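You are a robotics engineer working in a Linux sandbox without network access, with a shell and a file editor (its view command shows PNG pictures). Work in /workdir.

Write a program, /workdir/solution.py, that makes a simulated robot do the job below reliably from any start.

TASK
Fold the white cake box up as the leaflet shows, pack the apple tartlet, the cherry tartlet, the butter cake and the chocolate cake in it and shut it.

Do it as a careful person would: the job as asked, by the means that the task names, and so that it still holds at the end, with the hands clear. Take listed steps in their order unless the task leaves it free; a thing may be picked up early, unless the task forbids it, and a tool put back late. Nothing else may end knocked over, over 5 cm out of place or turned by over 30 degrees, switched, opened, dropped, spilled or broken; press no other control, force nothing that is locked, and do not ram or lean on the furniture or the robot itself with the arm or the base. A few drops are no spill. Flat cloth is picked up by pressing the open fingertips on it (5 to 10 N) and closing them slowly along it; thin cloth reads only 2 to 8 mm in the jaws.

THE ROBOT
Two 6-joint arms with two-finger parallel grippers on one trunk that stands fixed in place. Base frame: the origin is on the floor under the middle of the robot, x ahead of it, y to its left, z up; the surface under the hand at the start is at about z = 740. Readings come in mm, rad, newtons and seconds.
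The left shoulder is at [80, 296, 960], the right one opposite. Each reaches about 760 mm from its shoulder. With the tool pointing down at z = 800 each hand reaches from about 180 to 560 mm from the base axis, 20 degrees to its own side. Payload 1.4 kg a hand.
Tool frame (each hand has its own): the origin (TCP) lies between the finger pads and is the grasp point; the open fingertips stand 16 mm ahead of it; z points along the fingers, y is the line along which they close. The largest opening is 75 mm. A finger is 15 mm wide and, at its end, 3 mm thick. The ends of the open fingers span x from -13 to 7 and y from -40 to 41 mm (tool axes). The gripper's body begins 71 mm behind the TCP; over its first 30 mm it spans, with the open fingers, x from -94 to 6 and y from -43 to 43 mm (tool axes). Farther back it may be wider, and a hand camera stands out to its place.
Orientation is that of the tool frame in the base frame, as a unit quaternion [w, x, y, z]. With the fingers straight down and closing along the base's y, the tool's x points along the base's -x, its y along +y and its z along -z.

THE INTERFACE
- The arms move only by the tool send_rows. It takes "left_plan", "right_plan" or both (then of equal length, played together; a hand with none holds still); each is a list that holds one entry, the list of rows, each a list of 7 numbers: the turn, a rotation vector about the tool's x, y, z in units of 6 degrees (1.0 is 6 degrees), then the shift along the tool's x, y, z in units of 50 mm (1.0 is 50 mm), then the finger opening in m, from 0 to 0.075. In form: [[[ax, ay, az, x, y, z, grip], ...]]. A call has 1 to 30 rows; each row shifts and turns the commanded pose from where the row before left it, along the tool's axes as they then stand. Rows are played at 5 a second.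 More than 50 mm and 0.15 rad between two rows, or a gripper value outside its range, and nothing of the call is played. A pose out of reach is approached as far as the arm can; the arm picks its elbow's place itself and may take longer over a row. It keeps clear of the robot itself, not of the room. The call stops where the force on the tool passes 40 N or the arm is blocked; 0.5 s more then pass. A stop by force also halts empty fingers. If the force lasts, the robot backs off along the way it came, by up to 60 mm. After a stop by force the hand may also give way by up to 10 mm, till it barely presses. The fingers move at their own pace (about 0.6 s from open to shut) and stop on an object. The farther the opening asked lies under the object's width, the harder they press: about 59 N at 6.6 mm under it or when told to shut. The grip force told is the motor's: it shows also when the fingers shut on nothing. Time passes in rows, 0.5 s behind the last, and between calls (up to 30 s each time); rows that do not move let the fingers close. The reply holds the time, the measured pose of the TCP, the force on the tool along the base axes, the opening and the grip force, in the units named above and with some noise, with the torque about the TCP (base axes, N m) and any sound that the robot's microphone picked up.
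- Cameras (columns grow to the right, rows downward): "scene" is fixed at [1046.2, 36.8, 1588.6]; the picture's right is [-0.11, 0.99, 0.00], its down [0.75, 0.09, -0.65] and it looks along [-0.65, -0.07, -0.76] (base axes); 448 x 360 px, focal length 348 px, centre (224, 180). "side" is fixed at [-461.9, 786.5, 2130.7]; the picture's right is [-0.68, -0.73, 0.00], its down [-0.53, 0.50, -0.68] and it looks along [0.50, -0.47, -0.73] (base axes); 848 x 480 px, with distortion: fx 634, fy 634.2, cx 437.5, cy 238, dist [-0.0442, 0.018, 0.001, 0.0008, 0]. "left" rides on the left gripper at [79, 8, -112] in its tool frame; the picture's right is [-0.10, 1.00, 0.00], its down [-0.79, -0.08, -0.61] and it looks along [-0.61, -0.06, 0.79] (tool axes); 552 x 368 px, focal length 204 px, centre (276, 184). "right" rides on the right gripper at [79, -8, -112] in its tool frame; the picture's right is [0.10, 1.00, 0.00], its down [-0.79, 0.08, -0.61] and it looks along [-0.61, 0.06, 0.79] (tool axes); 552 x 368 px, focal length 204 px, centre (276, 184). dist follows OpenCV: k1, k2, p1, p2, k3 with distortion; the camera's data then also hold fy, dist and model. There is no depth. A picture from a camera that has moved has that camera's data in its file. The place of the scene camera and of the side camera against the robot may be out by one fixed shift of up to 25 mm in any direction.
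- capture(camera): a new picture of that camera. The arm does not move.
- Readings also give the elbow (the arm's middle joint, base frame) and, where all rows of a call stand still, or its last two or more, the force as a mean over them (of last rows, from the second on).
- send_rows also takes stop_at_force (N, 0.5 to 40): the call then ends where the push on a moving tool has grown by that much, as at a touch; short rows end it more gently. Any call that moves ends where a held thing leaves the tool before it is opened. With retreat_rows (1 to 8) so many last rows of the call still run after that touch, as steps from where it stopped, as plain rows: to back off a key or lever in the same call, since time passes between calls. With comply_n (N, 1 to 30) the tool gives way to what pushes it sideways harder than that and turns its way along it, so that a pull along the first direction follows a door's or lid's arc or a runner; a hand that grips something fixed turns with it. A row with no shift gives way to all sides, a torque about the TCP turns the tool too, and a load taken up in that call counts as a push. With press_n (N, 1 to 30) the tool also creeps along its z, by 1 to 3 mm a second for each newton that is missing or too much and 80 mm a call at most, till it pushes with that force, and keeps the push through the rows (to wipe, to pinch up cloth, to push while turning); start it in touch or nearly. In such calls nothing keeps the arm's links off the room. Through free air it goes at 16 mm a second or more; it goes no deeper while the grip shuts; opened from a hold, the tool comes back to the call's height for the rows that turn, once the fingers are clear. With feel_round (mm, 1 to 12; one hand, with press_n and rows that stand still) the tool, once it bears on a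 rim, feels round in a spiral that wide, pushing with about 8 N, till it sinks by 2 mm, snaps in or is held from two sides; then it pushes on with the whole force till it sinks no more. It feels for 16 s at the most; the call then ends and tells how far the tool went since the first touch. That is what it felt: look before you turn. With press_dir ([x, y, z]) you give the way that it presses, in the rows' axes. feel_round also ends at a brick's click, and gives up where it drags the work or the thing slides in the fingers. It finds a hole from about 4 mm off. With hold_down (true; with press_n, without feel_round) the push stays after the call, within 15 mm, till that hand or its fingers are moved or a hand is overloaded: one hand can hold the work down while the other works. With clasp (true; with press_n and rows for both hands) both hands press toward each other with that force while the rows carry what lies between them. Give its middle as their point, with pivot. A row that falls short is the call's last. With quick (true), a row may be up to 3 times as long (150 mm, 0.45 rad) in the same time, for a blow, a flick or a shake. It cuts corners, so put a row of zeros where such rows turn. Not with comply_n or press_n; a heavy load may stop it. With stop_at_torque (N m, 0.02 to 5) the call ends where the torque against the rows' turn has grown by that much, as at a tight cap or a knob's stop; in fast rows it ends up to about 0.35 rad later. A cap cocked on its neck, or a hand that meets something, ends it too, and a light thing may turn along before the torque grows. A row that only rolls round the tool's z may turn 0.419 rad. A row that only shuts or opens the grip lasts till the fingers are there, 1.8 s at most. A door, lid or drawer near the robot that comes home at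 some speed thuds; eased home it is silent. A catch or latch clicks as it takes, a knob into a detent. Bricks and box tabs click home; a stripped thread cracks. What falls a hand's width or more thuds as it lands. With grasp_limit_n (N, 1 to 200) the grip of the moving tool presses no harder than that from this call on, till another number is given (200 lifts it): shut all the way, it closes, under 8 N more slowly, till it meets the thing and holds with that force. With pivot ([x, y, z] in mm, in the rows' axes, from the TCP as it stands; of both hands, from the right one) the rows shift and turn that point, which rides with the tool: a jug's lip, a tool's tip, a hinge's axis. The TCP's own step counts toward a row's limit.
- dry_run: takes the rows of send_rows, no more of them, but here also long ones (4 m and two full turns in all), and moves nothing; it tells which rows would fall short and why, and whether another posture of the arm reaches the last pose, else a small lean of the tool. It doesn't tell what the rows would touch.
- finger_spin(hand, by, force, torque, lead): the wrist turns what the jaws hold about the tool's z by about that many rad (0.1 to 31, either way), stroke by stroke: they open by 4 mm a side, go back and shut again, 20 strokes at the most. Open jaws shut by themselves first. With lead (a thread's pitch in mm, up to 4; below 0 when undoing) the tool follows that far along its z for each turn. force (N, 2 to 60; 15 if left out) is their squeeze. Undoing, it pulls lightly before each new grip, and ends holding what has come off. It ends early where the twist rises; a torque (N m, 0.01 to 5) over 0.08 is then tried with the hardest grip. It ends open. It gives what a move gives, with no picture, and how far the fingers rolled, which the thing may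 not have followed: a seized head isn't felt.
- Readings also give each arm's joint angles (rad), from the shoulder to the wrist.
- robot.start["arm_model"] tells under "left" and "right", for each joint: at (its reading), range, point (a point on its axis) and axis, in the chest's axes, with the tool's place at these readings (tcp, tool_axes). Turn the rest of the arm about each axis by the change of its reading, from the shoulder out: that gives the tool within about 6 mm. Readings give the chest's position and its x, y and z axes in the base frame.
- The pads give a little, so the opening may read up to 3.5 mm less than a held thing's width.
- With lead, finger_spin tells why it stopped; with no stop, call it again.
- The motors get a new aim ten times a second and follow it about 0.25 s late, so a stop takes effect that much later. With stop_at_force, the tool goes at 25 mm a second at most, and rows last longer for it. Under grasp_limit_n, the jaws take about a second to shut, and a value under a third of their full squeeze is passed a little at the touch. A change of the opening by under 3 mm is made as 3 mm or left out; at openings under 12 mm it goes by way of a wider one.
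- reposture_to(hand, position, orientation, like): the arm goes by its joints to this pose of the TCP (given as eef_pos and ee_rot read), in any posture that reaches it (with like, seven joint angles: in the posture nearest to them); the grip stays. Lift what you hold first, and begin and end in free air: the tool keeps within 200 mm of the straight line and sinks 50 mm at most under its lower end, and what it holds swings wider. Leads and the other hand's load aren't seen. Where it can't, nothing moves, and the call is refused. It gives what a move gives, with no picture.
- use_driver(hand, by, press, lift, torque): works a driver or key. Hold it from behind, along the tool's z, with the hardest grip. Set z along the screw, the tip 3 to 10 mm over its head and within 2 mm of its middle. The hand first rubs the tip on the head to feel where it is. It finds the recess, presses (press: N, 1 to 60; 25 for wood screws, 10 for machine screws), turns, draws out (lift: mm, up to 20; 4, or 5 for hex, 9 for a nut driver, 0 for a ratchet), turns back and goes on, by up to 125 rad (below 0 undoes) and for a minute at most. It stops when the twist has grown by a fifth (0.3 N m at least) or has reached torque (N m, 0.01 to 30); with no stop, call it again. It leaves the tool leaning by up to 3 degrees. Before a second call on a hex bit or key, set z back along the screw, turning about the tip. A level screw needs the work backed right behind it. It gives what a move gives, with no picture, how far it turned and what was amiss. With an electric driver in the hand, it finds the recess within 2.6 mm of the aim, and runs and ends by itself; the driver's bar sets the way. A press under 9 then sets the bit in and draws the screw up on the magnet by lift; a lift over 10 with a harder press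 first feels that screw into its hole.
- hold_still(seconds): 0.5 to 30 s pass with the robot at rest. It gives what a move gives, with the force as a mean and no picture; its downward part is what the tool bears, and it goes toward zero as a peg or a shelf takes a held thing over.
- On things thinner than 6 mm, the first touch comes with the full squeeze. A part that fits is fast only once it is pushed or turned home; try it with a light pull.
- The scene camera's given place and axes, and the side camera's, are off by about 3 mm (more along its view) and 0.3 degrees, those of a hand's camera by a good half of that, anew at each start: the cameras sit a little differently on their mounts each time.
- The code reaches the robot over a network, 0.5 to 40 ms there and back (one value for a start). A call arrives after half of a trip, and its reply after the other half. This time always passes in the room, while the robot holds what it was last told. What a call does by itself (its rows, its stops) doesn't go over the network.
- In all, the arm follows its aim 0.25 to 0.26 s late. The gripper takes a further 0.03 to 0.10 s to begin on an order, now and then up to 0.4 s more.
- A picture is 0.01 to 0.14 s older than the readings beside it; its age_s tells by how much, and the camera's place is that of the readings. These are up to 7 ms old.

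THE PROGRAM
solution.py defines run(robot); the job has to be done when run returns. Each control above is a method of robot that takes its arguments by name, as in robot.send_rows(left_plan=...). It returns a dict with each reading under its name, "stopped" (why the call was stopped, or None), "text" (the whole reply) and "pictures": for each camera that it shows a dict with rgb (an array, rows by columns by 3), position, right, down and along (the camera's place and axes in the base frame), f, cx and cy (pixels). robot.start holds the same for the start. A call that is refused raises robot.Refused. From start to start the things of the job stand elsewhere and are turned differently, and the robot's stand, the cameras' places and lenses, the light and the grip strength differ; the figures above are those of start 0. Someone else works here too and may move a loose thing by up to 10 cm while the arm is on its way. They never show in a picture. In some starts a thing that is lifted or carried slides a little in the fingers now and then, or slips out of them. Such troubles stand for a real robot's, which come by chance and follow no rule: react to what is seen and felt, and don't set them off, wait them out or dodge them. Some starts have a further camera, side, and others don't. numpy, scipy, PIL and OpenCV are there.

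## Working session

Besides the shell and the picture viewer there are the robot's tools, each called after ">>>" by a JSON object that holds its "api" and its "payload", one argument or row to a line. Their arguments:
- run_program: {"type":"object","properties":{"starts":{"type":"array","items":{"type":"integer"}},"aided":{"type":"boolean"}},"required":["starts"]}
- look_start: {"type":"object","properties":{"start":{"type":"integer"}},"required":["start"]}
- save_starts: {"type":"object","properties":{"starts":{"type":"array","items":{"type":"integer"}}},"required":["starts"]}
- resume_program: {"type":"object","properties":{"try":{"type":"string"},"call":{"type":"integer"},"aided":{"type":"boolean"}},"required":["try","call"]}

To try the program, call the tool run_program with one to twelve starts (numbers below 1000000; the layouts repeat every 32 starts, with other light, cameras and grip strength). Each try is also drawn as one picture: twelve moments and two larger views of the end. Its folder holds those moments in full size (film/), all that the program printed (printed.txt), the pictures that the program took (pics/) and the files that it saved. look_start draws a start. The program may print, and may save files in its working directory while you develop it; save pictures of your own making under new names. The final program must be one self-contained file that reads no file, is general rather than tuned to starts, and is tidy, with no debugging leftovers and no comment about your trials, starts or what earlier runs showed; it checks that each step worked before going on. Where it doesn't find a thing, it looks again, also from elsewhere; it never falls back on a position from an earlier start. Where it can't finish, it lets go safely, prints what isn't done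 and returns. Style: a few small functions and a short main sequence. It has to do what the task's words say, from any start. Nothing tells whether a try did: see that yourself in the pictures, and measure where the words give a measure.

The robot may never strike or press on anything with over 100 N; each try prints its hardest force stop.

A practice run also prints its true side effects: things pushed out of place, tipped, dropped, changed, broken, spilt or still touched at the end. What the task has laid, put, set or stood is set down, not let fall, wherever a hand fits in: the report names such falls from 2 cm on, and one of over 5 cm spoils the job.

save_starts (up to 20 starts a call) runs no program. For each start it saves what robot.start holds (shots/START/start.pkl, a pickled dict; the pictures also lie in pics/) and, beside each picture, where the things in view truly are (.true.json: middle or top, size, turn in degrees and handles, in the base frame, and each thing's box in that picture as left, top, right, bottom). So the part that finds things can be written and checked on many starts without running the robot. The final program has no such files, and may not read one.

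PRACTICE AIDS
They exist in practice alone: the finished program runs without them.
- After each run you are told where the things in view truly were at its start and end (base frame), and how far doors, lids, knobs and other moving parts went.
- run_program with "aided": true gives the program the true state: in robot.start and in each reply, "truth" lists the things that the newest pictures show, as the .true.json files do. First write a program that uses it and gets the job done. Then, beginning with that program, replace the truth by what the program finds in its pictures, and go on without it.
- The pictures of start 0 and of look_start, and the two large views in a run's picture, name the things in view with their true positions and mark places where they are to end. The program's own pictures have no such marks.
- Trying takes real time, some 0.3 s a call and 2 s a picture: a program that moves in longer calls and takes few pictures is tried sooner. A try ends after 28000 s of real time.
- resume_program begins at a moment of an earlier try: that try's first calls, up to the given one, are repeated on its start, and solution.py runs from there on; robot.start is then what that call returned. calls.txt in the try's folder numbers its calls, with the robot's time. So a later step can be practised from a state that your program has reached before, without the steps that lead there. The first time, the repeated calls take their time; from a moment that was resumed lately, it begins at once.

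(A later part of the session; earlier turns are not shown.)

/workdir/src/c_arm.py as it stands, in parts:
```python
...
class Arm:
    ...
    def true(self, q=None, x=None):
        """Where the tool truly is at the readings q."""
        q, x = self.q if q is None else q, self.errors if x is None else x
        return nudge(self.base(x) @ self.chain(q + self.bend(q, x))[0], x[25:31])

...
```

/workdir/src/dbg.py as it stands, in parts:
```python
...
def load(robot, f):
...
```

```bash
cd /workdir && cat src/d_vis.py src/e_rig.py
```

```text
def camera_pose(pic):
    return pose(pic['position'], square([pic['right'], pic['down'], pic['along']]).T)
def pixels(pic, d):
    z = np.maximum(d[..., 2], 5.0)
    x, y = d[..., 0] / z, d[..., 1] / z
    if 'dist' in pic:
        k1, k2, p1, p2, k3 = pic['dist']
        r = np.minimum(x * x + y * y, 3.0)
        g = 1 + k1 * r + k2 * r * r + k3 * r ** 3
        x, y = x * g + 2 * p1 * x * y + p2 * (r + 2 * x * x), y * g + p1 * (r + 2 * y * y) + 2 * p2 * x * y
    return np.stack([pic['f'] * x + pic['cx'] - 0.5, pic.get('fy', pic['f']) * y + pic['cy'] - 0.5], -1)
def rim(outline, step=4.0):
    pts, outs = [], []
    P = np.array(outline, float)
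    for a, b in zip(P, np.roll(P, -1, 0)):
        n = int(np.linalg.norm(b - a) / step)
        for k in range(n):
            pts.append([*(a + (b - a) * (k + 0.5) / n), 0])
            outs.append([*((b - a) / np.linalg.norm(b - a)), 0])
    return np.array(pts), np.array(outs)
RIMS = {n: rim(p[3]) for n, p in PANELS.items()}
RIMS['floor'] = tuple(np.vstack(z) for z in zip(RIMS['floor'], *map(rim, SLOTS)))
def sample(img, uv):
    uv = uv.astype(np.float32)
    return cv2.remap(img, uv[..., 0], uv[..., 1], cv2.INTER_LINEAR, borderMode=cv2.BORDER_REPLICATE)
def silhouette(pic, V, angles):
    """Mask of the box seen by a camera; V takes box coordinates to the camera's."""
    mask = np.zeros(pic['rgb'].shape[:2], np.uint8)
    for name, T in panel_poses(np.eye(4), angles).items():
        for z in (-1.5, 0, 1.5):
            rings = [PANELS[name][3]] + (SLOTS if name == 'floor' else [])
            polys = [np.clip(pixels(pic, apply(V @ T, [(x, y, z) for x, y in r])), -2e4, 2e4) for r in rings]
            cv2.fillPoly(mask, [np.int32(p * 8) for p in polys], 255, shift=3)
    return mask
def outline_points(pic, V, angles):
    """Points of the panels' rims that lie on the box's silhouette: panel, place in it, outward direction in the picture."""
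    mask = silhouette(pic, V, angles)
    h, w = mask.shape
    found = []
    for name, T in panel_poses(np.eye(4), angles).items():
        P, along = RIMS[name]
        for z in (1.5, -1.5):
            Q = P + [0, 0, z]
            d = apply(V @ T, Q)
            uv = pixels(pic, d)
            t = pixels(pic, apply(V @ T, Q + along)) - uv
            t /= np.linalg.norm(t, axis=1)[:, None] + 1e-9
            n = np.c_[t[:, 1], -t[:, 0]]
            n *= np.sign(np.sum(n * (uv - pixels(pic, apply(V @ T, Q - np.cross(along, [0, 0, 1]) - [0, 0, 0.0]))), 1))[:, None]
            other = pixels(pic, apply(V @ T, P - [0, 0, z]))
            ok = (d[:, 2] > 30) & np.all((uv > 4) & (uv < [w - 5, h - 5]), 1) & (np.sum(n * (uv - other), 1) >= 0)
            ok &= sample(mask, (uv + 2.2 * n)[None])[0] < 60
            if ok.any():
                found.append((name, Q[ok], n[ok], z))
    return found
def find_edges(img, uv, n, reach):
    """Offset along each normal of the best step from white card to blue table, and whether there is one."""
    t = np.arange(-reach - 3, reach + 3.01, 0.5)
    c = sample(img, uv[:, None] + n[:, None] * t[None, :, None])
    inner, outer = c[:, :-12], c[:, 12:]
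    blue = lambda v: np.log((v[..., 2] + 8) / (v[..., 0] + 8))
    slope = c[:, 5:-7, 0] - c[:, 7:-5, 0]
    ok = (blue(outer) - blue(inner) > 0.15) & (inner[..., 0] > 1.15 * outer[..., 0]) & (outer[..., 2] > 0.25 * inner[..., 2]) & (inner[..., 2] > 0.75 * inner[..., 0]) & (inner[..., 0] > 60)
    score = np.where(ok, slope, 0) * (1 - 0.5 * (t[6:-6] / reach) ** 2)
    k = np.clip(score.argmax(1), 1, score.shape[1] - 2)
    i = np.arange(len(k))
    a, b, d = slope[i, k - 1], slope[i, k], slope[i, k + 1]
    fine = np.clip(0.25 * (a - d) / np.minimum(a - 2 * b + d, -1e-3), -0.5, 0.5)
    return t[6 + k] + fine, score[i, k] > 6
def fit_outline(pic, C, cover, angles, free, reaches):
    """Lay the model's outline on the picture's. C is the camera's pose in box coordinates, cover its covariance, free the spread of hinges to be measured."""
    img = cv2.GaussianBlur(pic['rgb'].astype(np.float32), (0, 0), 0.7)
    prior = np.diag(np.r_[np.zeros(6), 1 / np.square(list(free.values()))])
    prior[:6, :6] = np.linalg.inv(cover)
    x = np.zeros(len(prior))
    state = lambda x: (inv(nudge(C, x)), {**angles, **{n: angles.get(n, 0) + a for n, a in zip(free, x[6:])}})
    for reach in reaches:
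        pts = outline_points(pic, *state(x))
        if not pts: return None
        def where(x):
            V, a = state(x); Ts = panel_poses(np.eye(4), a)
            return np.vstack([pixels(pic, apply(V @ Ts[name], Q)) for name, Q, _, _ in pts])
        n = np.vstack([p[2] for p in pts]); uv = where(x)
        off, ok = find_edges(img, uv, n, reach)
        if ok.sum() < 20: return None
        J = np.stack([np.sum((where(x + 0.05 * e) - uv) * n, 1) / 0.05 for e in np.eye(len(x))], 1)
        dx = np.zeros(len(x))
        for k in range(8):
            w = 0.5 * ok / (1 + ((off - J @ dx) / max(0.6, reach / (2 + k))) ** 2)
            H = (J.T * w) @ J + prior
            dx = np.linalg.solve(H, (J.T * w) @ off - prior @ x)
        x = x + dx
    r = off - J @ dx
    return dict(x=x, angles=state(x)[1], cover=np.linalg.inv(H), good=int(np.sum(ok & (np.abs(r) < 1.2))), seen=int(ok.sum()), all=len(ok), r=r, ok=ok, uv=where(x))


NO_PUSH = np.zeros(3)
TOP = block(np.eye(4), (100, -2000, 600), (2000, 2000, TABLE))
AMPLE = 20.0


class Rig:
    """Both arms, what is known of the box and of the things round it, and moves that keep clear of them."""

    def __init__(self, robot):
        self.robot = robot
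        self.arms = [Arm(robot.start, name) for name in SIGN]
        self.place, self.angles, self.things = np.zeros(3), {}, {}
        self.cover = np.diag(np.r_[10, 10, 3, Arm.SPREAD, Arm.SPREAD] ** 2)
        self.holder = None
        self.random = np.random.default_rng(0)

    @property
    def box(self):
        return on_table(*self.place)

    def other(self, arm):
        return self.arms[arm is self.arms[0]]

    def scene(self, without=(), box=None, **angles):
        """The box's panels as blocks, with some creases at other angles."""
        blocks = panel_blocks(self.box if box is None else box, {**self.angles, **angles})
        return np.array(list(blocks.values())), np.array([b for name, b in blocks.items() if name not in without])

    def margin(self, arm, q, width, scene, others, T=None):
        """How freely the arm stands at q, in mm; below 0 it cannot stand there."""
        slack = 2.5 * arm.slack(q)
        if slack < 0:
            return slack - 50
        fingers, body = arm.balls(q, width, T)
        things = [*STAND, *self.things.values()]
        return min(slack, room(body, [TOP, *things, *scene[0]]) - 5, room(fingers, things) - 3, 4 * room(fingers, scene[1]),
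                   4 * (min(fingers[:, 2] - fingers[:, 3]) - TABLE + 7), apart(body[:len(HAND)], body[len(HAND) + 3:]) + 10,
                   apart(np.r_[fingers[::3], body], others) - 12 if len(others) else AMPLE)

    def body(self, arm, qs=None, width=None):
        balls = [arm.balls(q, arm.grip if width is None else width) for q in ([arm.aim] if qs is None else qs)]
        return np.vstack([np.r_[fingers[::3], body] for fingers, body in balls])

    def ranked(self, options, others, keep=1):
        """The best of the options (arm, cost, [(pose, opening, scene)], details), with their scores."""
        best = []
        for option in sorted(options, key=lambda o: o[1]):
            arm, cost, stations = option[:3]
            bar, least = best[-1][0] if len(best) == keep else -np.inf, AMPLE
            for T, width, scene in stations[-1:] + stations[:-1]:
                if least - cost <= bar or least < 0:
                    break
                least = min(least, self.margin(arm, arm.joints(T), width, scene, others(arm), T))
            if least >= 0 and least - cost > bar:
                best = sorted(best + [(least - cost, option)], key=lambda b: -b[0])[:keep]
        return best

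    def play(self, arm, steps, **options):
        """Run through the steps (joint angles, opening, push); tell whether all were played."""
        for first in range(0, len(steps), 30):
            rows = [arm.row(*step) for step in steps[first:first + 30]]
            self.reply = self.robot.send_rows(**{arm.name + '_plan': [rows]}, **options)
            for each in self.arms:
                each.hear(self.reply)
            short = [self.reply[key] for key in self.reply if 'out of reach' in key]
            if self.reply['stopped'] or short:
                log('STOP', arm.name, self.reply['stopped'], short)
                arm.rebase()
                return False
        return True

    def move(self, arm, poses, grip=None, push=NO_PUSH, **options):
        pushes = np.broadcast_to(push, (len(poses), 3))
        grips = np.broadcast_to(arm.grip if grip is None else grip, len(poses))
        return self.play(arm, list(zip(map(arm.joints, poses), grips, pushes)), **options)

    def go(self, arm, T, grip=None, push=NO_PUSH, step=15.0, **options):
        return self.move(arm, line(arm.true(arm.aim), T, step), grip, push, **options)

    def route(self, arm, goal, width):
        """Joint angles along a free way to the goal: straight if possible, else by way of higher places."""
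        scene, others = self.scene(), self.body(self.other(arm))
        margin = lambda q: self.margin(arm, q, width, scene, others)
        ends = [(arm.true(q)[:3, 3], q, margin(q)) for q in (arm.aim, goal)]

        def leg(a, b):
            n = int(max(np.abs(b - a).max() / 0.12, np.abs(b - a)[:5].sum() / 0.16, np.abs(b - a)[:3].sum() / 0.075)) + 1
            return np.linspace(a, b, n + 1)[1:]

        def free(q):
            at = arm.true(q)[:3, 3]
            return margin(q) >= min(35, *(min(m, 15) - 2 + 0.2 * np.linalg.norm(at - p) for p, _, m in ends), 2.5 * arm.slack(q) - 0.1,
                                    *(apart(b[:len(HAND)], b[len(HAND) + 3:]) + 9 for b in [arm.balls(q, width)[1]]))

        def via(q, reach):
            T = pose(self.random.normal([-0.2 * reach, 0, reach], reach / 3)) @ arm.true(q)
            return arm.joints(nudge(T, np.r_[0, 0, 0, self.random.normal(0, reach / 8, 3)]))

        for attempt in range(150):
            a, b = (via(q, self.random.uniform(40, 90 + 3 * attempt)) for q in (arm.aim, goal))
            stops = [arm.aim, *([], [b], [a], [a, b])[min(attempt, 3)], goal]
            if min(map(arm.slack, stops[1:-1]), default=9) < 3:
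                continue
            legs = [leg(*pair) for pair in zip(stops, stops[1:])]
            if all(free(q) for qs in legs for q in qs):
                return [q for qs in legs for q in (*qs, qs[-1])]
        raise Trouble(f'no free way for the {arm.name} arm')

    def travel(self, arm, T, grip=None):
        grip = arm.grip if grip is None else grip
        if not self.play(arm, [(q, grip, NO_PUSH) for q in self.route(arm, arm.joints(T), grip)]):
            raise Trouble(f'the {arm.name} arm was stopped on its way')

    def park(self, arm):
        self.travel(arm, tool_at([270, -300 * SIGN[arm.name], TABLE + 190], DOWN))

    def snap(self, camera):
        reply = self.robot.capture(camera=camera)
        self.truth = reply.get('truth')
        return reply['pictures'][camera]

    def look(self, arm, moved=(0.5, 0.2), free={}, reaches=(12, 8, 5, 3, 3)):
        pic = self.snap(arm.name)
        n = len(Arm.SPREAD)
        own = np.arange(n) + 3 + n * self.arms.index(arm)
        arm.errors[25:] = 0
        self.cover[own[25:]] = self.cover[:, own[25:]] = 0
        self.cover[own[25:], own[25:]] = Arm.SPREAD[25:] ** 2
        self.cover[:3, :3] += np.diag(np.square([moved[0], moved[0], moved[1]]))
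        mount = inv(arm.read) @ camera_pose(pic)

        def camera(x):
            return inv(on_table(*x[:3])) @ nudge(arm.true(x=x[own]) @ mount, x[own[19:25]])

        x = np.r_[self.place, self.arms[0].errors, self.arms[1].errors]
        C = camera(x)
        J = np.zeros((6, len(x)))
        for i in (0, 1, 2, *own):
            J[:, i] = gap(C, camera(x + 0.01 * (np.arange(len(x)) == i))) / 0.01
        S = J @ self.cover @ J.T
        fit = fit_outline(pic, C, S, self.angles, free, reaches)
        record(self, pic, C, S, free, fit)
        if fit is None or fit['good'] < max(30, 0.6 * fit['seen']):
            return None
        K = self.cover @ J.T @ np.linalg.inv(S)
        new = x + K @ fit['x'][:6]
        new += K @ gap(camera(new), nudge(C, fit['x']))
        self.cover -= K @ (S - fit['cover'][:6, :6]) @ K.T
        self.place, self.arms[0].errors, self.arms[1].errors = new[:3], new[3:3 + n], new[3 + n:]
        self.angles = fit['angles']
        return fit
```

```bash
cd /workdir && cat src/f_ops.py src/dbg.py dev/f2.py tools/b2.sh tools/util.py tools/m.py
```

```text
STRADDLE = 30.0
SPOTS = {'side': [(106, -35), (106, 0), (106, 35)], 'ear': [(108, 102)], 'wing': [(97, 195), (97, 220)],
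         'flap': [(-40, 274), (0, 274), (40, 274)], 'inner': [(-50, -146), (0, -146), (50, -146)]}


def facing(normal, along, lean, flip):
    """A tool orientation that closes along normal and points along the other direction, leaned round normal."""
    y = flip * unit(normal)
    z = turn(unit(normal), lean) @ unit(along - y * (y @ along))
    return np.c_[np.cross(y, z), y, z]


def presses(rig, arm, scenes, where):
    """Ways for the shut fingers to hold the floor down."""
    for x, y, lean, way, yaw in itertools.product((-62, 0, 62), (-45, 0, 48), (0, 20, 35), (-45, 0, 45), (-60, 0, 60)):
        if (lean or not way) and where(x, y):
            spot = apply(rig.box, [x, y, 3])
            home = unit((arm.point[0] - spot) * [1, 1, 0])
            R = turn(turn(Z, way) @ np.cross(Z, home), lean) @ turn(Z, yaw + np.degrees(np.arctan2(-home[1], -home[0]))) @ DOWN
            T = tool_at(spot + 5 * abs(R[2, 0]) * Z, R)
            yield arm, lean / 20, [(pose(45 * Z) @ T, 0, rig.scene())] + [(T, 0, scene) for scene in scenes], inv(rig.box) @ T, (x, y)


def let_go(rig):
    arm, rig.holder = rig.holder, None
    if arm:
        rig.go(arm, arm.true(arm.aim))
        rig.go(arm, pose(45 * Z) @ arm.true(arm.aim))
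    return arm


def choose(rig, options, what):
    """Pick the best option for one hand, and park the other."""
    best = rig.ranked(options, lambda arm: [])
    if not best:
        raise Trouble(f'no way to {what}')
    option = best[0][1]
    log('plan', what, option[0].name, best[0][0])
    let_go(rig)
    rig.park(rig.other(option[0]))
    return option


def choose_held(rig, options, what, where=lambda x, y: True, force=15):
    """Pick the best option for one hand that leaves room for the other to hold the floor down, and put that hand there."""
    options = list(options)
    floorless = lambda scene: (scene[0], scene[0][1:])
    if rig.holder and where(*rig.spot):
        body = rig.body(rig.holder)
        for score, option in rig.ranked([o for o in options if o[0] is not rig.holder], lambda arm: body):
            if score > 8 and min(rig.margin(rig.holder, rig.holder.aim, 0, floorless(s[2]), []) for s in option[2]) > 5:
                log('plan (same hold)', what, option[0].name, score)
                return option
    best = 0, None, None
    for score, option in rig.ranked(options, lambda arm: [], keep=12):
        if score > best[0] + 1 or not best[1]:
            arm, _, stations = option[:3]
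            swept = rig.body(arm, [arm.joints(s[0]) for s in stations], stations[0][1])
            for other, hold in rig.ranked(presses(rig, rig.other(arm), [floorless(s[2]) for s in stations[::2]], where), lambda arm: swept):
                if not best[1] or min(score, other) > best[0]:
                    best = min(score, other), option, hold
    score, option, hold = best
    if not option:
        raise Trouble(f'no way to {what}')
    log('plan', what, option[0].name, score, 'hold', hold[4])
    let_go(rig)
    rig.park(option[0])
    holder, G = hold[0], hold[3]
    rig.travel(holder, pose(45 * Z) @ rig.box @ G, 0)
    rig.look(holder)
    T = rig.box @ G
    rig.move(holder, line(holder.true(holder.aim), T, 10) + [T] * 4, push=np.outer([0] * len(line(holder.true(holder.aim), T, 10)) + [0.2, 0.5, 0.8, 1], -force * Z))
    rig.holder, rig.spot = holder, hold[4]
    return option


def viewing(rig, arm, target, distance, yaw):
    """Ways to look at a point from that far, with the hand turned by about yaw from the way to its base."""
    home = unit((arm.point[0] - target) * [1, 1, 0])
    sight, scene = turn(Y, -14) @ Z, rig.scene()
    for lean, more, extra in itertools.product(range(0, 51, 10), (0, -20, 20), (0, 50, 100)):
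        R = turn(np.cross(Z, home), lean) @ turn(Z, yaw + more + np.degrees(np.arctan2(-home[1], -home[0]))) @ DOWN
        yield arm, lean / 5 + abs(more) / 10 + extra / 20, [(tool_at(target, R, HAND[0, :3] + (distance + extra) * sight), arm.grip, scene)]


def view(rig, arm, target, distance, yaw=0):
    body = rig.body(rig.other(arm))
    for _, (_, _, stations) in rig.ranked(viewing(rig, arm, target, distance, yaw), lambda arm: body):
        rig.travel(arm, stations[0][0])
        return True
    return False


def calibrate(rig):
    for arm in rig.arms:
        rig.park(rig.other(arm))
        for distance, yaw in ((300, 0), (220, 55), (220, -55)):
            if view(rig, arm, rig.box[:3, 3], distance, yaw):
                rig.look(arm, reaches=(24, 16, 10, 6, 4, 3))


def prying(rig, ear):
    """Ways to raise an ear by rubbing a fingertip up its corner, and the side by pushing that corner inward."""
    side, width = PANELS[ear][0], 55
    s, e = np.sign(np.mean(PANELS[ear][3], 0))
    corner, out = [s * 132, 105 if e > 0 else -111, -SKIN], unit([s, 0.15 * e, 0])
    bends = [(3.3 * k, 1.2 * k) for k in range(10)] + [(33, a) for a in np.arange(12, 36, 2.5)]
    arc = [apply(panel_poses(np.eye(4), {ear: a, side: b})[ear], corner) for a, b in bends]
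    inward = [turn(-s * Y, b / 2) @ (-s * X) for a, b in bends]
    scene = rig.scene([ear, side, 'front', 'back', 'floor'])
    for arm, lean, flip in itertools.product(rig.arms, (0, -15, 15, -30, 30), (1, -1)):
        R = facing(0.12 * Z - out, -Z, lean, flip)
        path = [tool_at(p + 5 * abs(R[2, 0]) * Z, R, TIP - flip * width / 2 * Y) for p in arc]
        stations = [pose(12 * out + 30 * Z) @ path[0], pose(12 * out) @ path[0], path[9], path[-1]]
        yield arm, abs(lean) / 6, [(rig.box @ T, width, scene) for T in stations], path, inward


def pry(rig, ear, force=7):
    side = PANELS[ear][0]
    s, e = np.sign(np.mean(PANELS[ear][3], 0))
    arm, _, stations, path, inward = choose_held(rig, prying(rig, ear), 'pry up a side', lambda x, y: x * s >= 0 and y * e >= 0, 22)
    rig.travel(arm, stations[0][0], stations[0][1])
    rig.look(arm)
    box = rig.box
    play = lambda rows: rig.move(arm, [box @ pose(off * s * X + up * Z) @ T for T, off, up, _ in rows], push=[box[:3, :3] @ row[3] for row in rows])
    play([(path[0], off, up, press * inward[0] - down * Z) for off, up, press, down in
          ((11, 18, 0, 0), (10, 9, 0, 0), (10, 4, 0, 0), (10, 1, 0, 0), (10, 0, 0, 1), (7, 0, 1, 1), (3, 0, 1.5, 1), (0, 0, 2.5, 1), (0, 0, 4, 1), (0, 0, 5.5, 1), (0, 0, force, 1))])
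    peek(rig, 'edge', arm)
    play([(T, 0, 0, force * d + 1.5 * Z) for T, d in zip(path[1:10], inward[1:10])]); peek(rig, 'ear', arm)
    play([(T, 0, 0, force * d + 1.5 * Z) for T, d in zip(path[10:], inward[10:])]); peek(rig, 'side', arm)
    play([(path[-1], off, 0, press * inward[-1]) for off, press in ((0, force * 0.6), (2, force * 0.3), (6, 0), (14, 0), (26, 0), (34, 0))])
    rig.angles.update({ear: 12, side: 12})
    rig.look(arm, free={ear: 12, side: 8})


def lifting(rig, side):
    """Ways to put a finger under the raised edge of a side and bend that up."""
    s, scene = SIGN[side.split()[0]], rig.scene([side])
    for arm, y, width, roll, lean, flip in itertools.product(rig.arms, (0, -35, 35), (45, 70), (48, 40), (0, -15, 15, -30, 30), (1, -1)):
        def at(radius, angle, up=2):
            R = facing(turn(s * Y, roll - 0.4 * angle) @ (-s * X), -Z, lean, flip)
            p = np.array([s * 86.5, y, up + 5 * abs(R[2, 0])]) + turn(-s * Y, angle) @ (s * radius * X)
            return tool_at(p, R, TIP - flip * width / 2 * Y)
        path = [at(62, 0, 25), at(58, 0)] + [at(37 - a / 10, a) for a in range(0, 71, 5)]
        yield arm, abs(lean) / 6 + (48 - roll) / 3, [(rig.box @ path[k], width, scene) for k in (0, 1, 2, 9, -1)], path


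def lift_side(rig, side):
    s = SIGN[side.split()[0]]
    arm, _, stations, path = choose_held(rig, lifting(rig, side), 'get under a side', lambda x, y: x * s >= 0, 22)
    rig.travel(arm, stations[0][0], stations[0][1])
    rig.look(arm)
    path, inward = [rig.box @ T for T in path], -s * rig.box[:3, 0]
    rig.move(arm, line(path[0], path[1], 5) + line(path[1], path[2], 5)); peek(rig, 'under', arm)
    rig.move(arm, path[3:], push=[(1 + 3 * np.sin(a)) * inward + 3 * np.cos(a) * Z for a in np.linspace(0, 1.2, len(path) - 3)]); peek(rig, 'up', arm)
    rig.go(arm, pose(-20 * inward) @ path[-1])
    rig.go(arm, backed(pose(-25 * inward) @ path[-1], 35))
    rig.angles[side] = 50
    rig.look(arm, free={side: 10})


def pinching(rig, panel, states, rest=None):
    """Ways to pinch a panel and follow it through the states (box pose, angles)."""
    kind = panel.split()[-1]
    mirror = np.sign(np.mean(PANELS[panel][3], 0)) if kind == 'ear' else [SIGN.get(panel.split()[0], 1), 1]
    picks = [states[k] for k in np.unique(np.linspace(0, len(states) - 1, 5).astype(int))]
    frames = [(panel_poses(box, {**rig.angles, **angles})[panel], rig.scene([panel], box, **angles)) for box, angles in picks]
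    square_on = np.cross(PANELS[panel][2], Z)
    for arm, spot, lean, flip in itertools.product(rig.arms, SPOTS[kind], range(-105, 106, 15), (1, -1)):
        G = tool_at([*np.multiply(spot, mirror), 0], facing(Z, square_on, lean, flip))
        stations = [(P @ G, 3, scene) for P, scene in frames]
        stations += [(backed(P @ G, by), STRADDLE, scene) for P, scene in (frames[0], frames[-1]) for by in (0, 45)]
        yield arm, abs(lean) / 30, stations, G


def pinch(rig, arm, panel, G):
    at = lambda: panel_poses(rig.box, rig.angles)[panel] @ G
    rig.travel(arm, backed(at(), 45), STRADDLE)
    rig.look(arm, free={panel: 3})
    rig.go(arm, backed(at(), 35))
    rig.go(arm, at(), step=8)
    rig.move(arm, [at()] * 3, 0)


def release(rig, arm):
    T = arm.true(arm.aim)
    rig.move(arm, [T] * 2, STRADDLE)
    rig.go(arm, backed(T, 45))


def fold(rig, panel, target, spring, crease=None, held=False):
    crease = crease or panel
    sweep = lambda a, b: [(rig.box, {crease: v}) for v in np.linspace(a, b, int(abs(b - a) / 5) + 2)]
    options = pinching(rig, panel, sweep(rig.angles.get(crease, 0), target + spring))
    arm, _, _, G = (choose_held if held else choose)(rig, options, 'fold the ' + crease)
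    pinch(rig, arm, panel, G); peek(rig, 'pinched', arm)
    follow = lambda states: rig.move(arm, [panel_poses(box, {**rig.angles, **angles})[panel] @ G for box, angles in states])
    follow(sweep(rig.angles.get(crease, 0), target + spring)); peek(rig, 'bent', arm)
    follow(sweep(target + spring, target))
    release(rig, arm)
    rig.angles[crease] = target
    rig.look(arm, (0.5, 0.2) if held else (4, 2), {crease: 6})


import pickle
np.set_printoptions(precision=1, suppress=True, linewidth=190)
def log(*a):
    print(*[round(float(v), 1) if isinstance(v, (float, np.floating)) else v for v in a])
NAMES = {'front wall': 'front', 'wall top': 'top', 'inner wall': 'inner', 'back wall': 'back', 'lid flap': 'flap', 'right lid wing': 'right wing', 'left lid wing': 'left wing'}
def true_angles(tr):
    return {NAMES.get(t['name'][15:], t['name'][15:]): t['now'] for t in tr or [] if 'now' in t}
def true_box(tr):
    for t in tr or []:
        if t['name'] == 'white cake box': return np.array([*t['centre'], t['yaw'], t['tilt']])
def brief(a):
    return ' '.join(''.join(w[0] for w in k.split()) + ('' if ' ' in k else k[1:3]) + f'={v:.1f}' for k, v in a.items() if abs(v) > 0.6)
def record(rig, pic, C, S, free, fit):
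    n = rig.robot.calls
    pickle.dump(dict(pic=pic, C=C, S=S, free=free, angles=dict(rig.angles), truth=rig.truth, place=rig.place.copy()), open(f'look{n:03d}.pkl', 'wb'))
    ta = true_angles(rig.truth)
    log(f'  look{n}', *((fit['good'], fit['seen'], fit['all'], fit['x'][:6], ' '.join(f"{k}:{fit['angles'][k]:.1f}/{ta.get(k)}" for k in free)) if fit else ['none']))
def peek(rig, tag, arm, cam=None):
    rig.snap(cam or arm.name); B = inv(rig.box)
    a, c = apply(B @ arm.true(), TIP), apply(B @ arm.true(arm.aim), TIP)
    log(f' {rig.robot.calls}', tag, 'off', a - c, np.degrees(rotvec((B @ arm.true())[:3, :3] @ (B @ arm.true(arm.aim))[:3, :3].T)), 'F', B[:3, :3] @ arm.force, 'w', arm.width, rig.reply[arm.name + '_grip_force'],
        '|', true_box(rig.truth), brief(true_angles(rig.truth)), *[str(v) for k, v in rig.reply.items() if 'sound' in k or 'hear' in k])
def save(rig, name):
    d = {k: v for k, v in rig.__dict__.items() if k not in ('robot', 'reply')}
    d['arms'] = [a.__dict__ for a in rig.arms]; d['holder'] = rig.holder and rig.holder.name
    d['calls'] = rig.robot.calls
    pickle.dump(d, open(name + '.pkl', 'wb'))
    print('SAVED', name, 'at call', rig.robot.calls)
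class Count:
    def __init__(self, robot, n=0):
        self.r, self.calls, self.start, self.Refused = robot, n, robot.start, robot.Refused
    def __getattr__(self, k):
        def f(**kw):
            self.calls += 1
            return getattr(self.r, k)(**kw)
        return f
def load(robot, f):
    d = pickle.load(open('/workdir/runs/' + f + '.pkl', 'rb'))
    rig = Rig.__new__(Rig)
    rig.__dict__.update(d)
    rig.robot = robot and Count(robot, d['calls'])
    rig.arms = []
    for a in d['arms']:
        arm = Arm.__new__(Arm); arm.__dict__.update(a); rig.arms.append(arm)
    rig.holder = {a.name: a for a in rig.arms}.get(d['holder'])
    rig.reply = robot and robot.start
    return rig
def true_things(rig, start):
    import json, glob
    th = {t['name']: t for f in glob.glob(f'/workdir/shots/{start % 32}/pics/*.true.json') for t in json.load(open(f))['things']}
    rig.place = np.array([*th['white cake box']['centre'][:2], th['white cake box']['yaw']])
    for pair in (('apple tartlet', 'cherry tartlet'), ('butter cake', 'chocolate cake')):
        a, b = (np.array(th[n]['centre'][:2]) for n in pair)
        for n in pair: rig.things[n] = block(on_table(*th[n]['centre'][:2], np.degrees(np.arctan2(*(b - a)[::-1]))), (-26, -26, 0), (26, 26, 28))
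        rig.things[pair[0] + ' board'] = block(on_table(*(a + b) / 2, np.degrees(np.arctan2(*(b - a)[::-1]))), (-85, -45, 0), (85, 45, 8))
def cheat(rig, cam='scene'):
    rig.snap(cam); a = true_angles(rig.truth); rig.angles.update(a); log('  cheat', true_box(rig.truth), brief(a))
def run(robot):
    rig = load(robot, '014_start20/cal')
    side = 'right side'
    pry(rig, 'right back ear'); cheat(rig, 'right'); save(rig, 'pry')
    if rig.angles[side] < 6: return
    lift_side(rig, side); cheat(rig, 'right'); save(rig, 'lift')
    sweep = lambda a, b: [(rig.box, {side: v}) for v in np.linspace(a, b, int(abs(b - a) / 5) + 2)]
    arm, _, _, G = choose(rig, pinching(rig, side, sweep(rig.angles[side], 115)), 'fold')
    follow = lambda states, g=None: rig.move(arm, [panel_poses(box, {**rig.angles, **angles})[side] @ G for box, angles in states], g)
    pinch(rig, arm, side, G); peek(rig, 'pinched', arm)
    a = rig.angles[side]
    for top, wait in ((80, 0), (80, 10), (90, 0), (112, 0)):
        follow(sweep(a, top), 0); peek(rig, f'bent {top}', arm)
        if wait: rig.robot.hold_still(seconds=wait)
        a = top - 20
        follow(sweep(top, a)); follow(sweep(a, a), 45); peek(rig, 'open', arm)
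        if top == 90: rig.robot.hold_still(seconds=10); peek(rig, 'later', arm)
    release(rig, arm); cheat(rig, 'right'); save(rig, 'fold')
#!/bin/bash
cd /workdir; cat src/[a-h]_*.py src/dbg.py "$@" > solution.py; python3 -c "import solution"
import json,glob,pickle,numpy as np,cv2
from PIL import Image
def truth(s):
    th={}
    for f in glob.glob(f'/workdir/shots/{s}/pics/*.true.json'):
        for t in json.load(open(f))['things']: th[t['name']]=t
    return th
def start(s): return pickle.load(open(f'/workdir/shots/{s}/start.pkl','rb'))
def loadpic(f):
    p=json.load(open(f[:-4]+'.json'))
    for k in('position','right','down','along','dist'):
        if k in p:p[k]=np.array(p[k])
    p['rgb']=np.array(Image.open(f).convert('RGB'));return p
def proj(p,X):
    d=(X-p['position'])@np.array([p['right'],p['down'],p['along']]).T
    x,y=d[...,0]/d[...,2],d[...,1]/d[...,2]
    if 'dist' in p:
        k1,k2,p1,p2,k3=p['dist'];r=x*x+y*y;g=1+k1*r+k2*r*r+k3*r**3
        x,y=x*g+2*p1*x*y+p2*(r+2*x*x),y*g+p1*(r+2*y*y)+2*p2*x*y
    return np.stack([p['f']*x+p['cx'],p.get('fy',p['f'])*y+p['cy']],-1)
def boxpose(th):
    b=th['white cake box'];a=np.radians(b['yaw'])
    T=np.eye(4);T[:2,:2]=[[np.cos(a),-np.sin(a)],[np.sin(a),np.cos(a)]];T[:3,3]=[*b['centre'][:2],740];return T
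#!/usr/bin/env python3
# montage: m.py out cols scale files...   (file may be name:l,t,r,b  and/or end with @ to turn 180)
import sys
from PIL import Image, ImageDraw
out,cols,sc=sys.argv[1],int(sys.argv[2]),float(sys.argv[3])
ims=[]
for f in sys.argv[4:]:
    t=f.endswith('@'); f=f.rstrip('@')
    n,_,c=f.partition(':')
    m=Image.open(n).convert('RGB')
    if c: m=m.crop(tuple(map(int,c.split(','))))
    if t: m=m.rotate(180)
    m=m.resize((int(m.width*sc),int(m.height*sc)),Image.LANCZOS)
    ImageDraw.Draw(m).text((3,3),n.split('/')[-1][:-4],fill=(255,255,0))
    ims.append(m)
w=max(m.width for m in ims);h=max(m.height for m in ims)
W=Image.new('RGB',(w*cols,h*((len(ims)+cols-1)//cols)))
for i,m in enumerate(ims): W.paste(m,((i%cols)*w,(i//cols)*h))
W.save('view/'+out+'.png')
```

```bash
cd /workdir && cat runs/015_start20/printed.txt | head -50; ls runs/015_start20 runs/015_start20/pics; cat runs/014_start20/printed.txt; cat start0/pics/000_scene.true.json 2>/dev/null | head -c 5000; ls start0/pics shots/0/pics view
```

```text
plan pry up a side right 20.0 hold (0, 0)
  look18 182 195 306 [-1.7  0.1  0.1 -0.   0.2  0.4] 
  look22 131 131 202 [-0.  -1.4 -1.1  0.  -0.1 -0.2] 
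 24 edge off [-2.8 -1.6  0.2] [-0.4  0.5 -0.3] F [ 6.5 -0.   1.2] w 55.7 3.1 | [ 403.   38.  741. -104.    0.] 
 26 ear off [-40.7  -1.    4.4] [1.1 8.  1.2] F [-1.5  0.4 -0.9] w 55.0 0.1 | [ 404.   39.  741. -104.    0.] 
 28 side off [-30.1   2.9  -8.4] [1.7 8.5 1. ] F [-1.5  1.1 -0.9] w 55.0 0.1 | [ 404.   39.  741. -104.    0.] 
  look30 134 135 210 [ 0.7 -1.8 -1.4  0.1 -0.1  0.2] right back ear:-0.0/-0.0 right side:-0.1/0.5
  cheat [ 404.   39.  741. -104.    0.] 
SAVED pry at call 31
runs/015_start20:
calls.txt
film
film.png
look018.pkl
look022.pkl
look030.pkl
pics
printed.txt
pry.pkl
solution.py

runs/015_start20/pics:
021_left.json
021_left.png
024_left.json
024_left.png
030_right.json
030_right.png
032_right.json
032_right.png
035_right.json
035_right.png
037_right.json
037_right.png
039_right.json
039_right.png
040_right.json
040_right.png
  look3 240 244 297 [ 2.  -4.2 -1.9 -1.5 -1.7  0.3] 
  look5 166 174 235 [-0.1  0.6  0.3  0.2  0.1 -0.2] 
  look7 148 148 273 [ 3.4  0.3 -1.4  0.3  0.3 -0.2] 
  look11 226 229 312 [ 7.3  6.1 -4.2  2.   3.  -2.6] 
  look13 185 197 278 [-4.8 -3.7 -3.7 -0.4  0.2  0.7] 
  look15 143 144 220 [-0.7 -0.3  2.   0.3 -0.1 -0.1] 
SAVED cal at call 15
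plan pry an ear right 20.0 hold [-61.  -44.8  19. ]
  look18 240 249 328 [-0.1 -1.8  2.1 -0.2 -0.1  0.1] 
  look22 108 108 220 [-1.1 -1.3 -1.5  0.2  0.1  0.1] 
  look25 91 104 242 [ 0.7 -2.  -0.5  0.2 -0.1  0.2] right back ear:17.1/15.9 right side:0.4/0.8
SAVED pryright at call 25
plan (same hold) get under a side right 20.0
  look28 169 176 198 [-1.2 -1.5 -4.  -0.8 -0.5  0.5] 
 30 under off [ 5.3 -1.3 -0.9] [-0.4 -0.6 -0.4] F [ 2.4 -1.8  1.9] w 45.1 0.3 | [ 405.   40.  741. -103.    0.] rbe=16.2 rs=0.8
 32 slid off [ 2.7 29.1  7.7] [ 6.2  0.5 -1.7] F [3.7 5.4 0.7] w 45.1 1.0 | [ 401.   41.  742. -104.    0.] rbe=61.2 rs=3.7
 34 up off [ 8.6 22.1  1.9] [ 4.8 -0.6 -1.1] F [ 6.8  1.4 -1.2] w 45.5 3.2 | [ 398.   43.  742. -106.    0.] rbe=68.9 rs=33.1
  look37 32 55 223 [ 1.4  1.7 -0.5 -0.2  0.4  0.1] right side:43.0/13.4 right back ear:17.1/39.8
SAVED liftright at call 37
plan fold the right side right 20.0
  look42 45 78 361 [-0.9 -0.   1.8 -0.3  0.1 -0.3] right side:43.0/13.4
 46 pinched off [0.2 0.  1.6] [-0.2  0.1 -0.2] F [ 0.6  0.  -0.2] w 0.0 38.4 | [ 396.   46.  742. -114.    0.] rs=9.5 rbe=39.4
 48 bent off [ 2.6 -0.4  1.4] [-0.3 -0.   0.1] F [ 2.  -2.   0.2] w 0.0 38.6 | [ 396.   46.  742. -114.    0.] rs=9.5 rbe=39.4
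  look52 85 87 350 [-26.   16.6  12.4  -0.1   6.   -7.9] right side:88.0/9.5
SAVED foldright at call 52
plan pry an ear left 17.5 hold [ 61.8 -44.   19. ]
  look55 101 103 315 [-0.2  6.   5.8  0.1 -0.2 -0.2] 
  look59 102 106 192 [ 0.3 -2.  -2.4 -0.1  0.5 -0.5] 
  look62 75 83 192 [-1.2 -0.1  0.  -0.1  0.2 -0.1] left back ear:20.2/19.1 left side:-0.7/0.6
SAVED pryleft at call 62
plan (same hold) get under a side left 15.5
  look64 135 138 176 [ 2.4 -1.3 -2.5  0.   0.2 -0.3] 
 66 under off [-10.3  -1.4   0.6] [0.2 1.  0.8] F [-3.1  2.5  0.8] w 69.5 0.0 | [ 396.   45.  741. -115.    0.] lbe=19.1 rs=9.5 rbe=39.4
 68 slid off [-10.   19.9   1. ] [ 6.3  2.1 -0.4] F [-3.6  4.3 -1.1] w 70.0 2.1 | [ 391.   50.  741. -111.    0.] lbe=35.6 rs=9.5 ls=3.0 rbe=39.4
 70 up off [-23.2  21.2   0.2] [5.4 3.7 0.7] F [-6.7  4.2 -1. ] w 70.4 3.4 | [ 391.   50.  748. -111.    4.] lbe=40.8 rs=9.5 fro=0.8 ls=12.6 bac=1.4 rbe=39.4
  look73 6 25 195 [-0.2  0.6  0.1 -0.1 -0.1 -0.1] left side:43.0/9.9 left back ear:20.2/42.5
SAVED liftleft at call 73
plan fold the left side left 20.0
  look78 8 34 265 [-4.8 -1.2 -0.9  0.2 -0.2 -1. ] left side:38.0/1.1
 82 pinched off [-0.7 -4.3 -0.5] [-0.5  0.   0.2] F [-0.5 -1.8  0.9] w 0.0 38.2 | [ 366.   34.  742. -102.    0.] ls=1.1 lbe=20.3 lfe=1.2 fro=0.7
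 84 bent off [-1.1 -0.5  1.2] [-0.  -0.2 -0. ] F [-0.2 -1.2 -0.2] w 0.0 39.1 | [ 366.   34.  742. -102.    0.] ls=1.1 lbe=20.3 lfe=1.2 fro=0.7
  look88 23 41 326 [21.4 10.2  7.5  0.1 -4.9  6.6] left side:88.0/1.1
SAVED foldleft at call 88
shots/0/pics:
000_left.json
000_left.png
000_left.true.json
000_right.json
000_right.png
000_right.true.json
000_scene.json
000_scene.png
000_scene.true.json
000_side.json
000_side.png
000_side.true.json

start0/pics:
000_left.json
000_left.png
000_right.json
000_right.png
000_scene.json
000_scene.png
000_side.json
000_side.png

view:
a.png
b.png
cal.pkl
leaf.png
left0.png
scenes.png
```

View /workdir/start0/pics/000_scene.png

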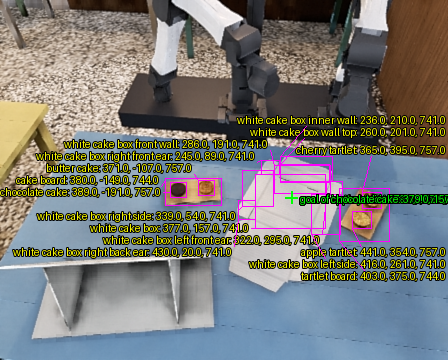

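View /workdir/start0/pics/000_side.png

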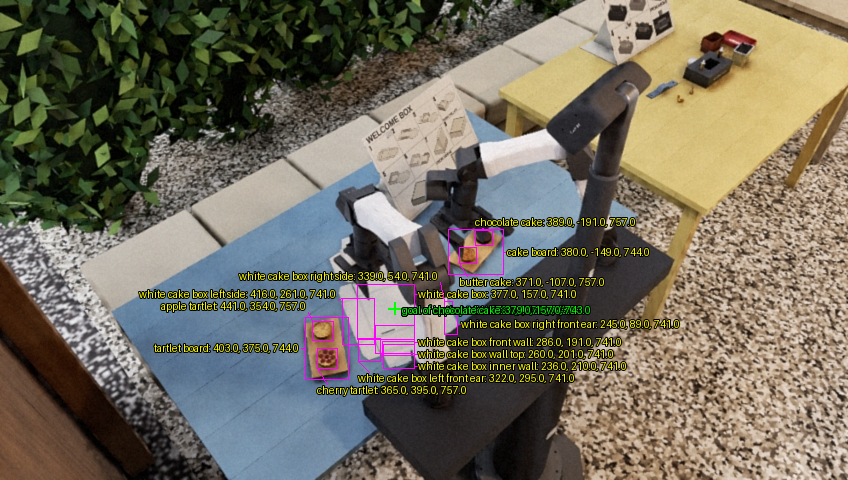

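View /workdir/view/leaf.png

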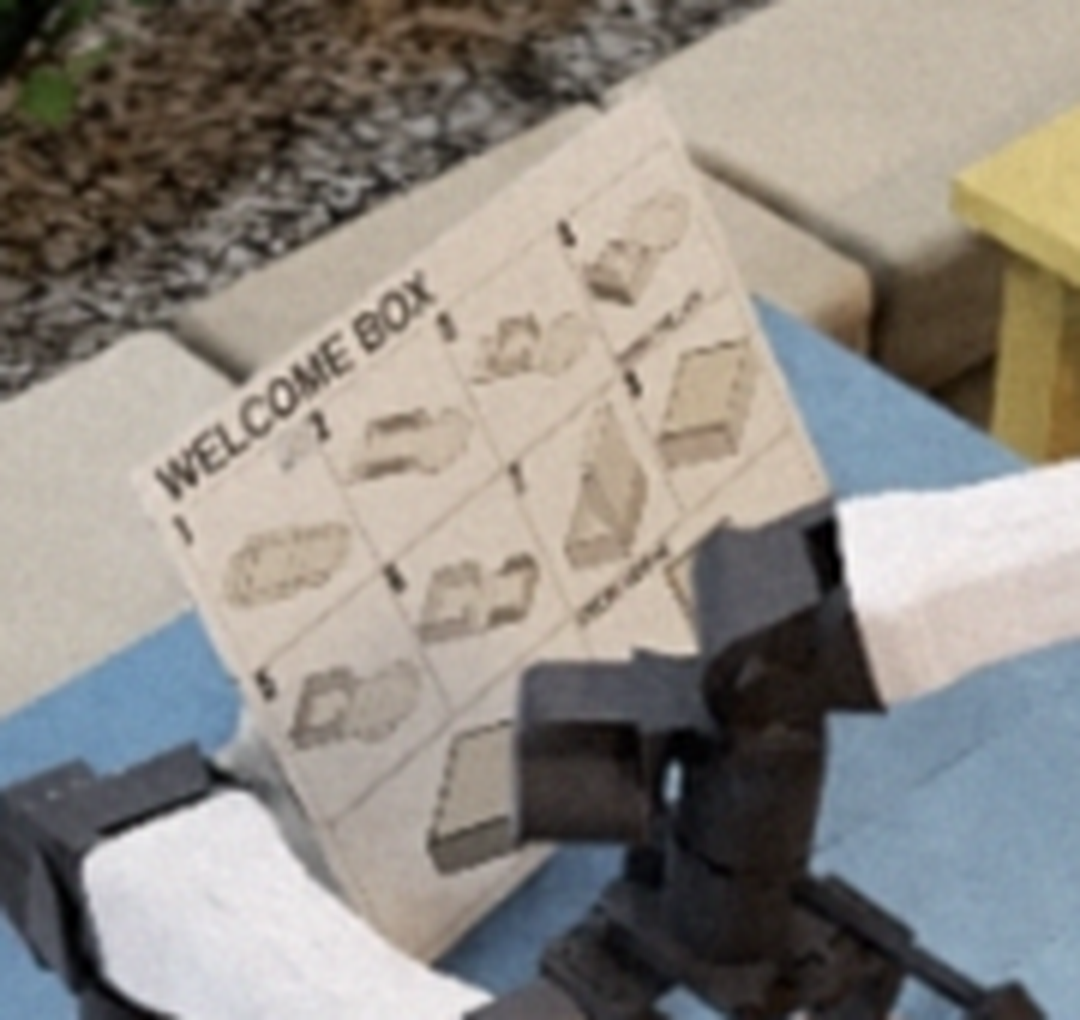

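```bash
cd /workdir && tools/m.py a 2 1.4 runs/015_start20/pics/030_right.png runs/015_start20/pics/032_right.png runs/015_start20/pics/035_right.png runs/015_start20/pics/037_right.png; cat runs/015_start20/calls.txt | tail -20; python3 - <<'E'
import json
t=json.load(open('/workdir/shots/0/pics/000_scene.true.json'))
for x in t['things']: print(x)
print([k for k in t])
E
```

```text
12 30.5 s send_rows
13 30.5 s capture
14 34.3 s send_rows
15 34.3 s capture
16 35.4 s send_rows
17 39.1 s send_rows
18 39.1 s capture
19 41.6 s send_rows
20 48.2 s send_rows
21 49.3 s send_rows
22 49.3 s capture
23 52.1 s send_rows
24 52.1 s capture
25 54.4 s send_rows
26 54.4 s capture
27 56.9 s send_rows
28 56.9 s capture
29 58.6 s send_rows
30 58.7 s capture
31 58.7 s capture
{'name': 'white cake box', 'centre': [377.0, 157.0, 741.0], 'size': [173.0, 148.0, 3.0], 'yaw': -110.0, 'tilt': 0, 'foot_top_z': [740.0, 743.0], 'box': [255, 174, 325, 228]}
{'name': 'apple tartlet', 'centre': [441.0, 354.0, 757.0], 'size': [52.0, 52.0, 18.0], 'yaw': 62.0, 'tilt': 0, 'foot_top_z': [748.0, 766.0], 'box': [352, 211, 371, 228]}
{'name': 'white cake box inside', 'top': [379.0, 157.0, 743.0], 'size': [146.0, 111.0], 'yaw': -110.0}
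{'name': 'cherry tartlet', 'centre': [365.0, 395.0, 757.0], 'size': [52.0, 52.0, 18.0], 'yaw': 102.0, 'tilt': 0, 'foot_top_z': [748.0, 766.0], 'box': [362, 192, 381, 208]}
{'name': 'butter cake', 'centre': [371.0, -107.0, 757.0], 'size': [50.0, 50.0, 19.0], 'yaw': -88.0, 'tilt': 0, 'foot_top_z': [748.0, 767.0], 'box': [198, 180, 214, 195]}
{'name': 'chocolate cake', 'centre': [389.0, -191.0, 757.0], 'size': [50.0, 50.0, 19.0], 'yaw': -48.0, 'tilt': 0, 'foot_top_z': [748.0, 767.0], 'box': [170, 182, 186, 197]}
{'name': 'white cake box right side', 'centre': [339.0, 54.0, 741.0], 'moves': 'turns', 'axis': [-0.94, 0.35, 0.0], 'pivot': [347.0, 76.0, 741.0], 'now': 0.0, 'shut_open': [90.0, 0.0], 'box': [242, 170, 273, 206]}
{'name': 'white cake box right front ear', 'centre': [245.0, 89.0, 741.0], 'handles': [[225.0, 101.0, 741.0]], 'moves': 'turns', 'axis': [0.35, 0.94, 0.0], 'pivot': [272.0, 78.0, 741.0], 'now': -0.0, 'shut_open': [90.0, 0.0], 'box': [261, 160, 279, 174]}
{'name': 'white cake box left front ear', 'centre': [322.0, 295.0, 741.0], 'handles': [[297.0, 294.0, 741.0]], 'moves': 'turns', 'axis': [0.35, 0.94, 0.0], 'pivot': [350.0, 286.0, 741.0], 'now': -0.0, 'shut_open': [90.0, 0.0], 'box': [326, 181, 342, 198]}
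{'name': 'white cake box front wall', 'centre': [286.0, 191.0, 741.0], 'moves': 'turns', 'axis': [0.35, 0.94, 0.0], 'pivot': [308.0, 183.0, 741.0], 'now': -0.0, 'shut_open': [90.0, 0.0], 'box': [274, 165, 330, 193]}
{'name': 'white cake box wall top', 'centre': [260.0, 201.0, 741.0], 'moves': 'turns', 'axis': [0.35, 0.94, 0.0], 'pivot': [264.0, 200.0, 741.0], 'now': -0.0, 'shut_open': [90.0, 0.0], 'box': [280, 164, 329, 182]}
{'name': 'white cake box inner wall', 'centre': [236.0, 210.0, 741.0], 'handles': [[221.0, 215.0, 741.0]], 'moves': 'turns', 'axis': [0.35, 0.94, 0.0], 'pivot': [257.0, 202.0, 741.0], 'now': 0.0, 'shut_open': [90.0, 0.0], 'box': [280, 156, 332, 181]}
{'name': 'white cake box left side', 'centre': [416.0, 261.0, 741.0], 'moves': 'turns', 'axis': [0.94, -0.35, 0.0], 'pivot': [407.0, 238.0, 741.0], 'now': 0.0, 'shut_open': [90.0, 0.0], 'box': [311, 194, 340, 234]}
{'name': 'white cake box right back ear', 'centre': [430.0, 20.0, 741.0], 'handles': [[450.0, 17.0, 741.0]], 'moves': 'turns', 'axis': [-0.35, -0.94, 0.0], 'pivot': [405.0, 29.0, 741.0], 'now': 0.0, 'shut_open': [90.0, 0.0], 'box': [238, 200, 255, 219]}
{'name': 'cake board', 'centre': [380.0, -149.0, 744.0], 'size': [90.0, 170.0, 8.0], 'yaw': -168.0, 'tilt': 0, 'foot_top_z': [740.0, 748.0], 'box': [165, 178, 221, 205]}
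{'name': 'tartlet board', 'centre': [403.0, 375.0, 744.0], 'size': [90.0, 170.0, 8.0], 'yaw': 62.0, 'tilt': 0, 'foot_top_z': [740.0, 748.0], 'box': [339, 188, 389, 241]}
['time_s', 'things']
```

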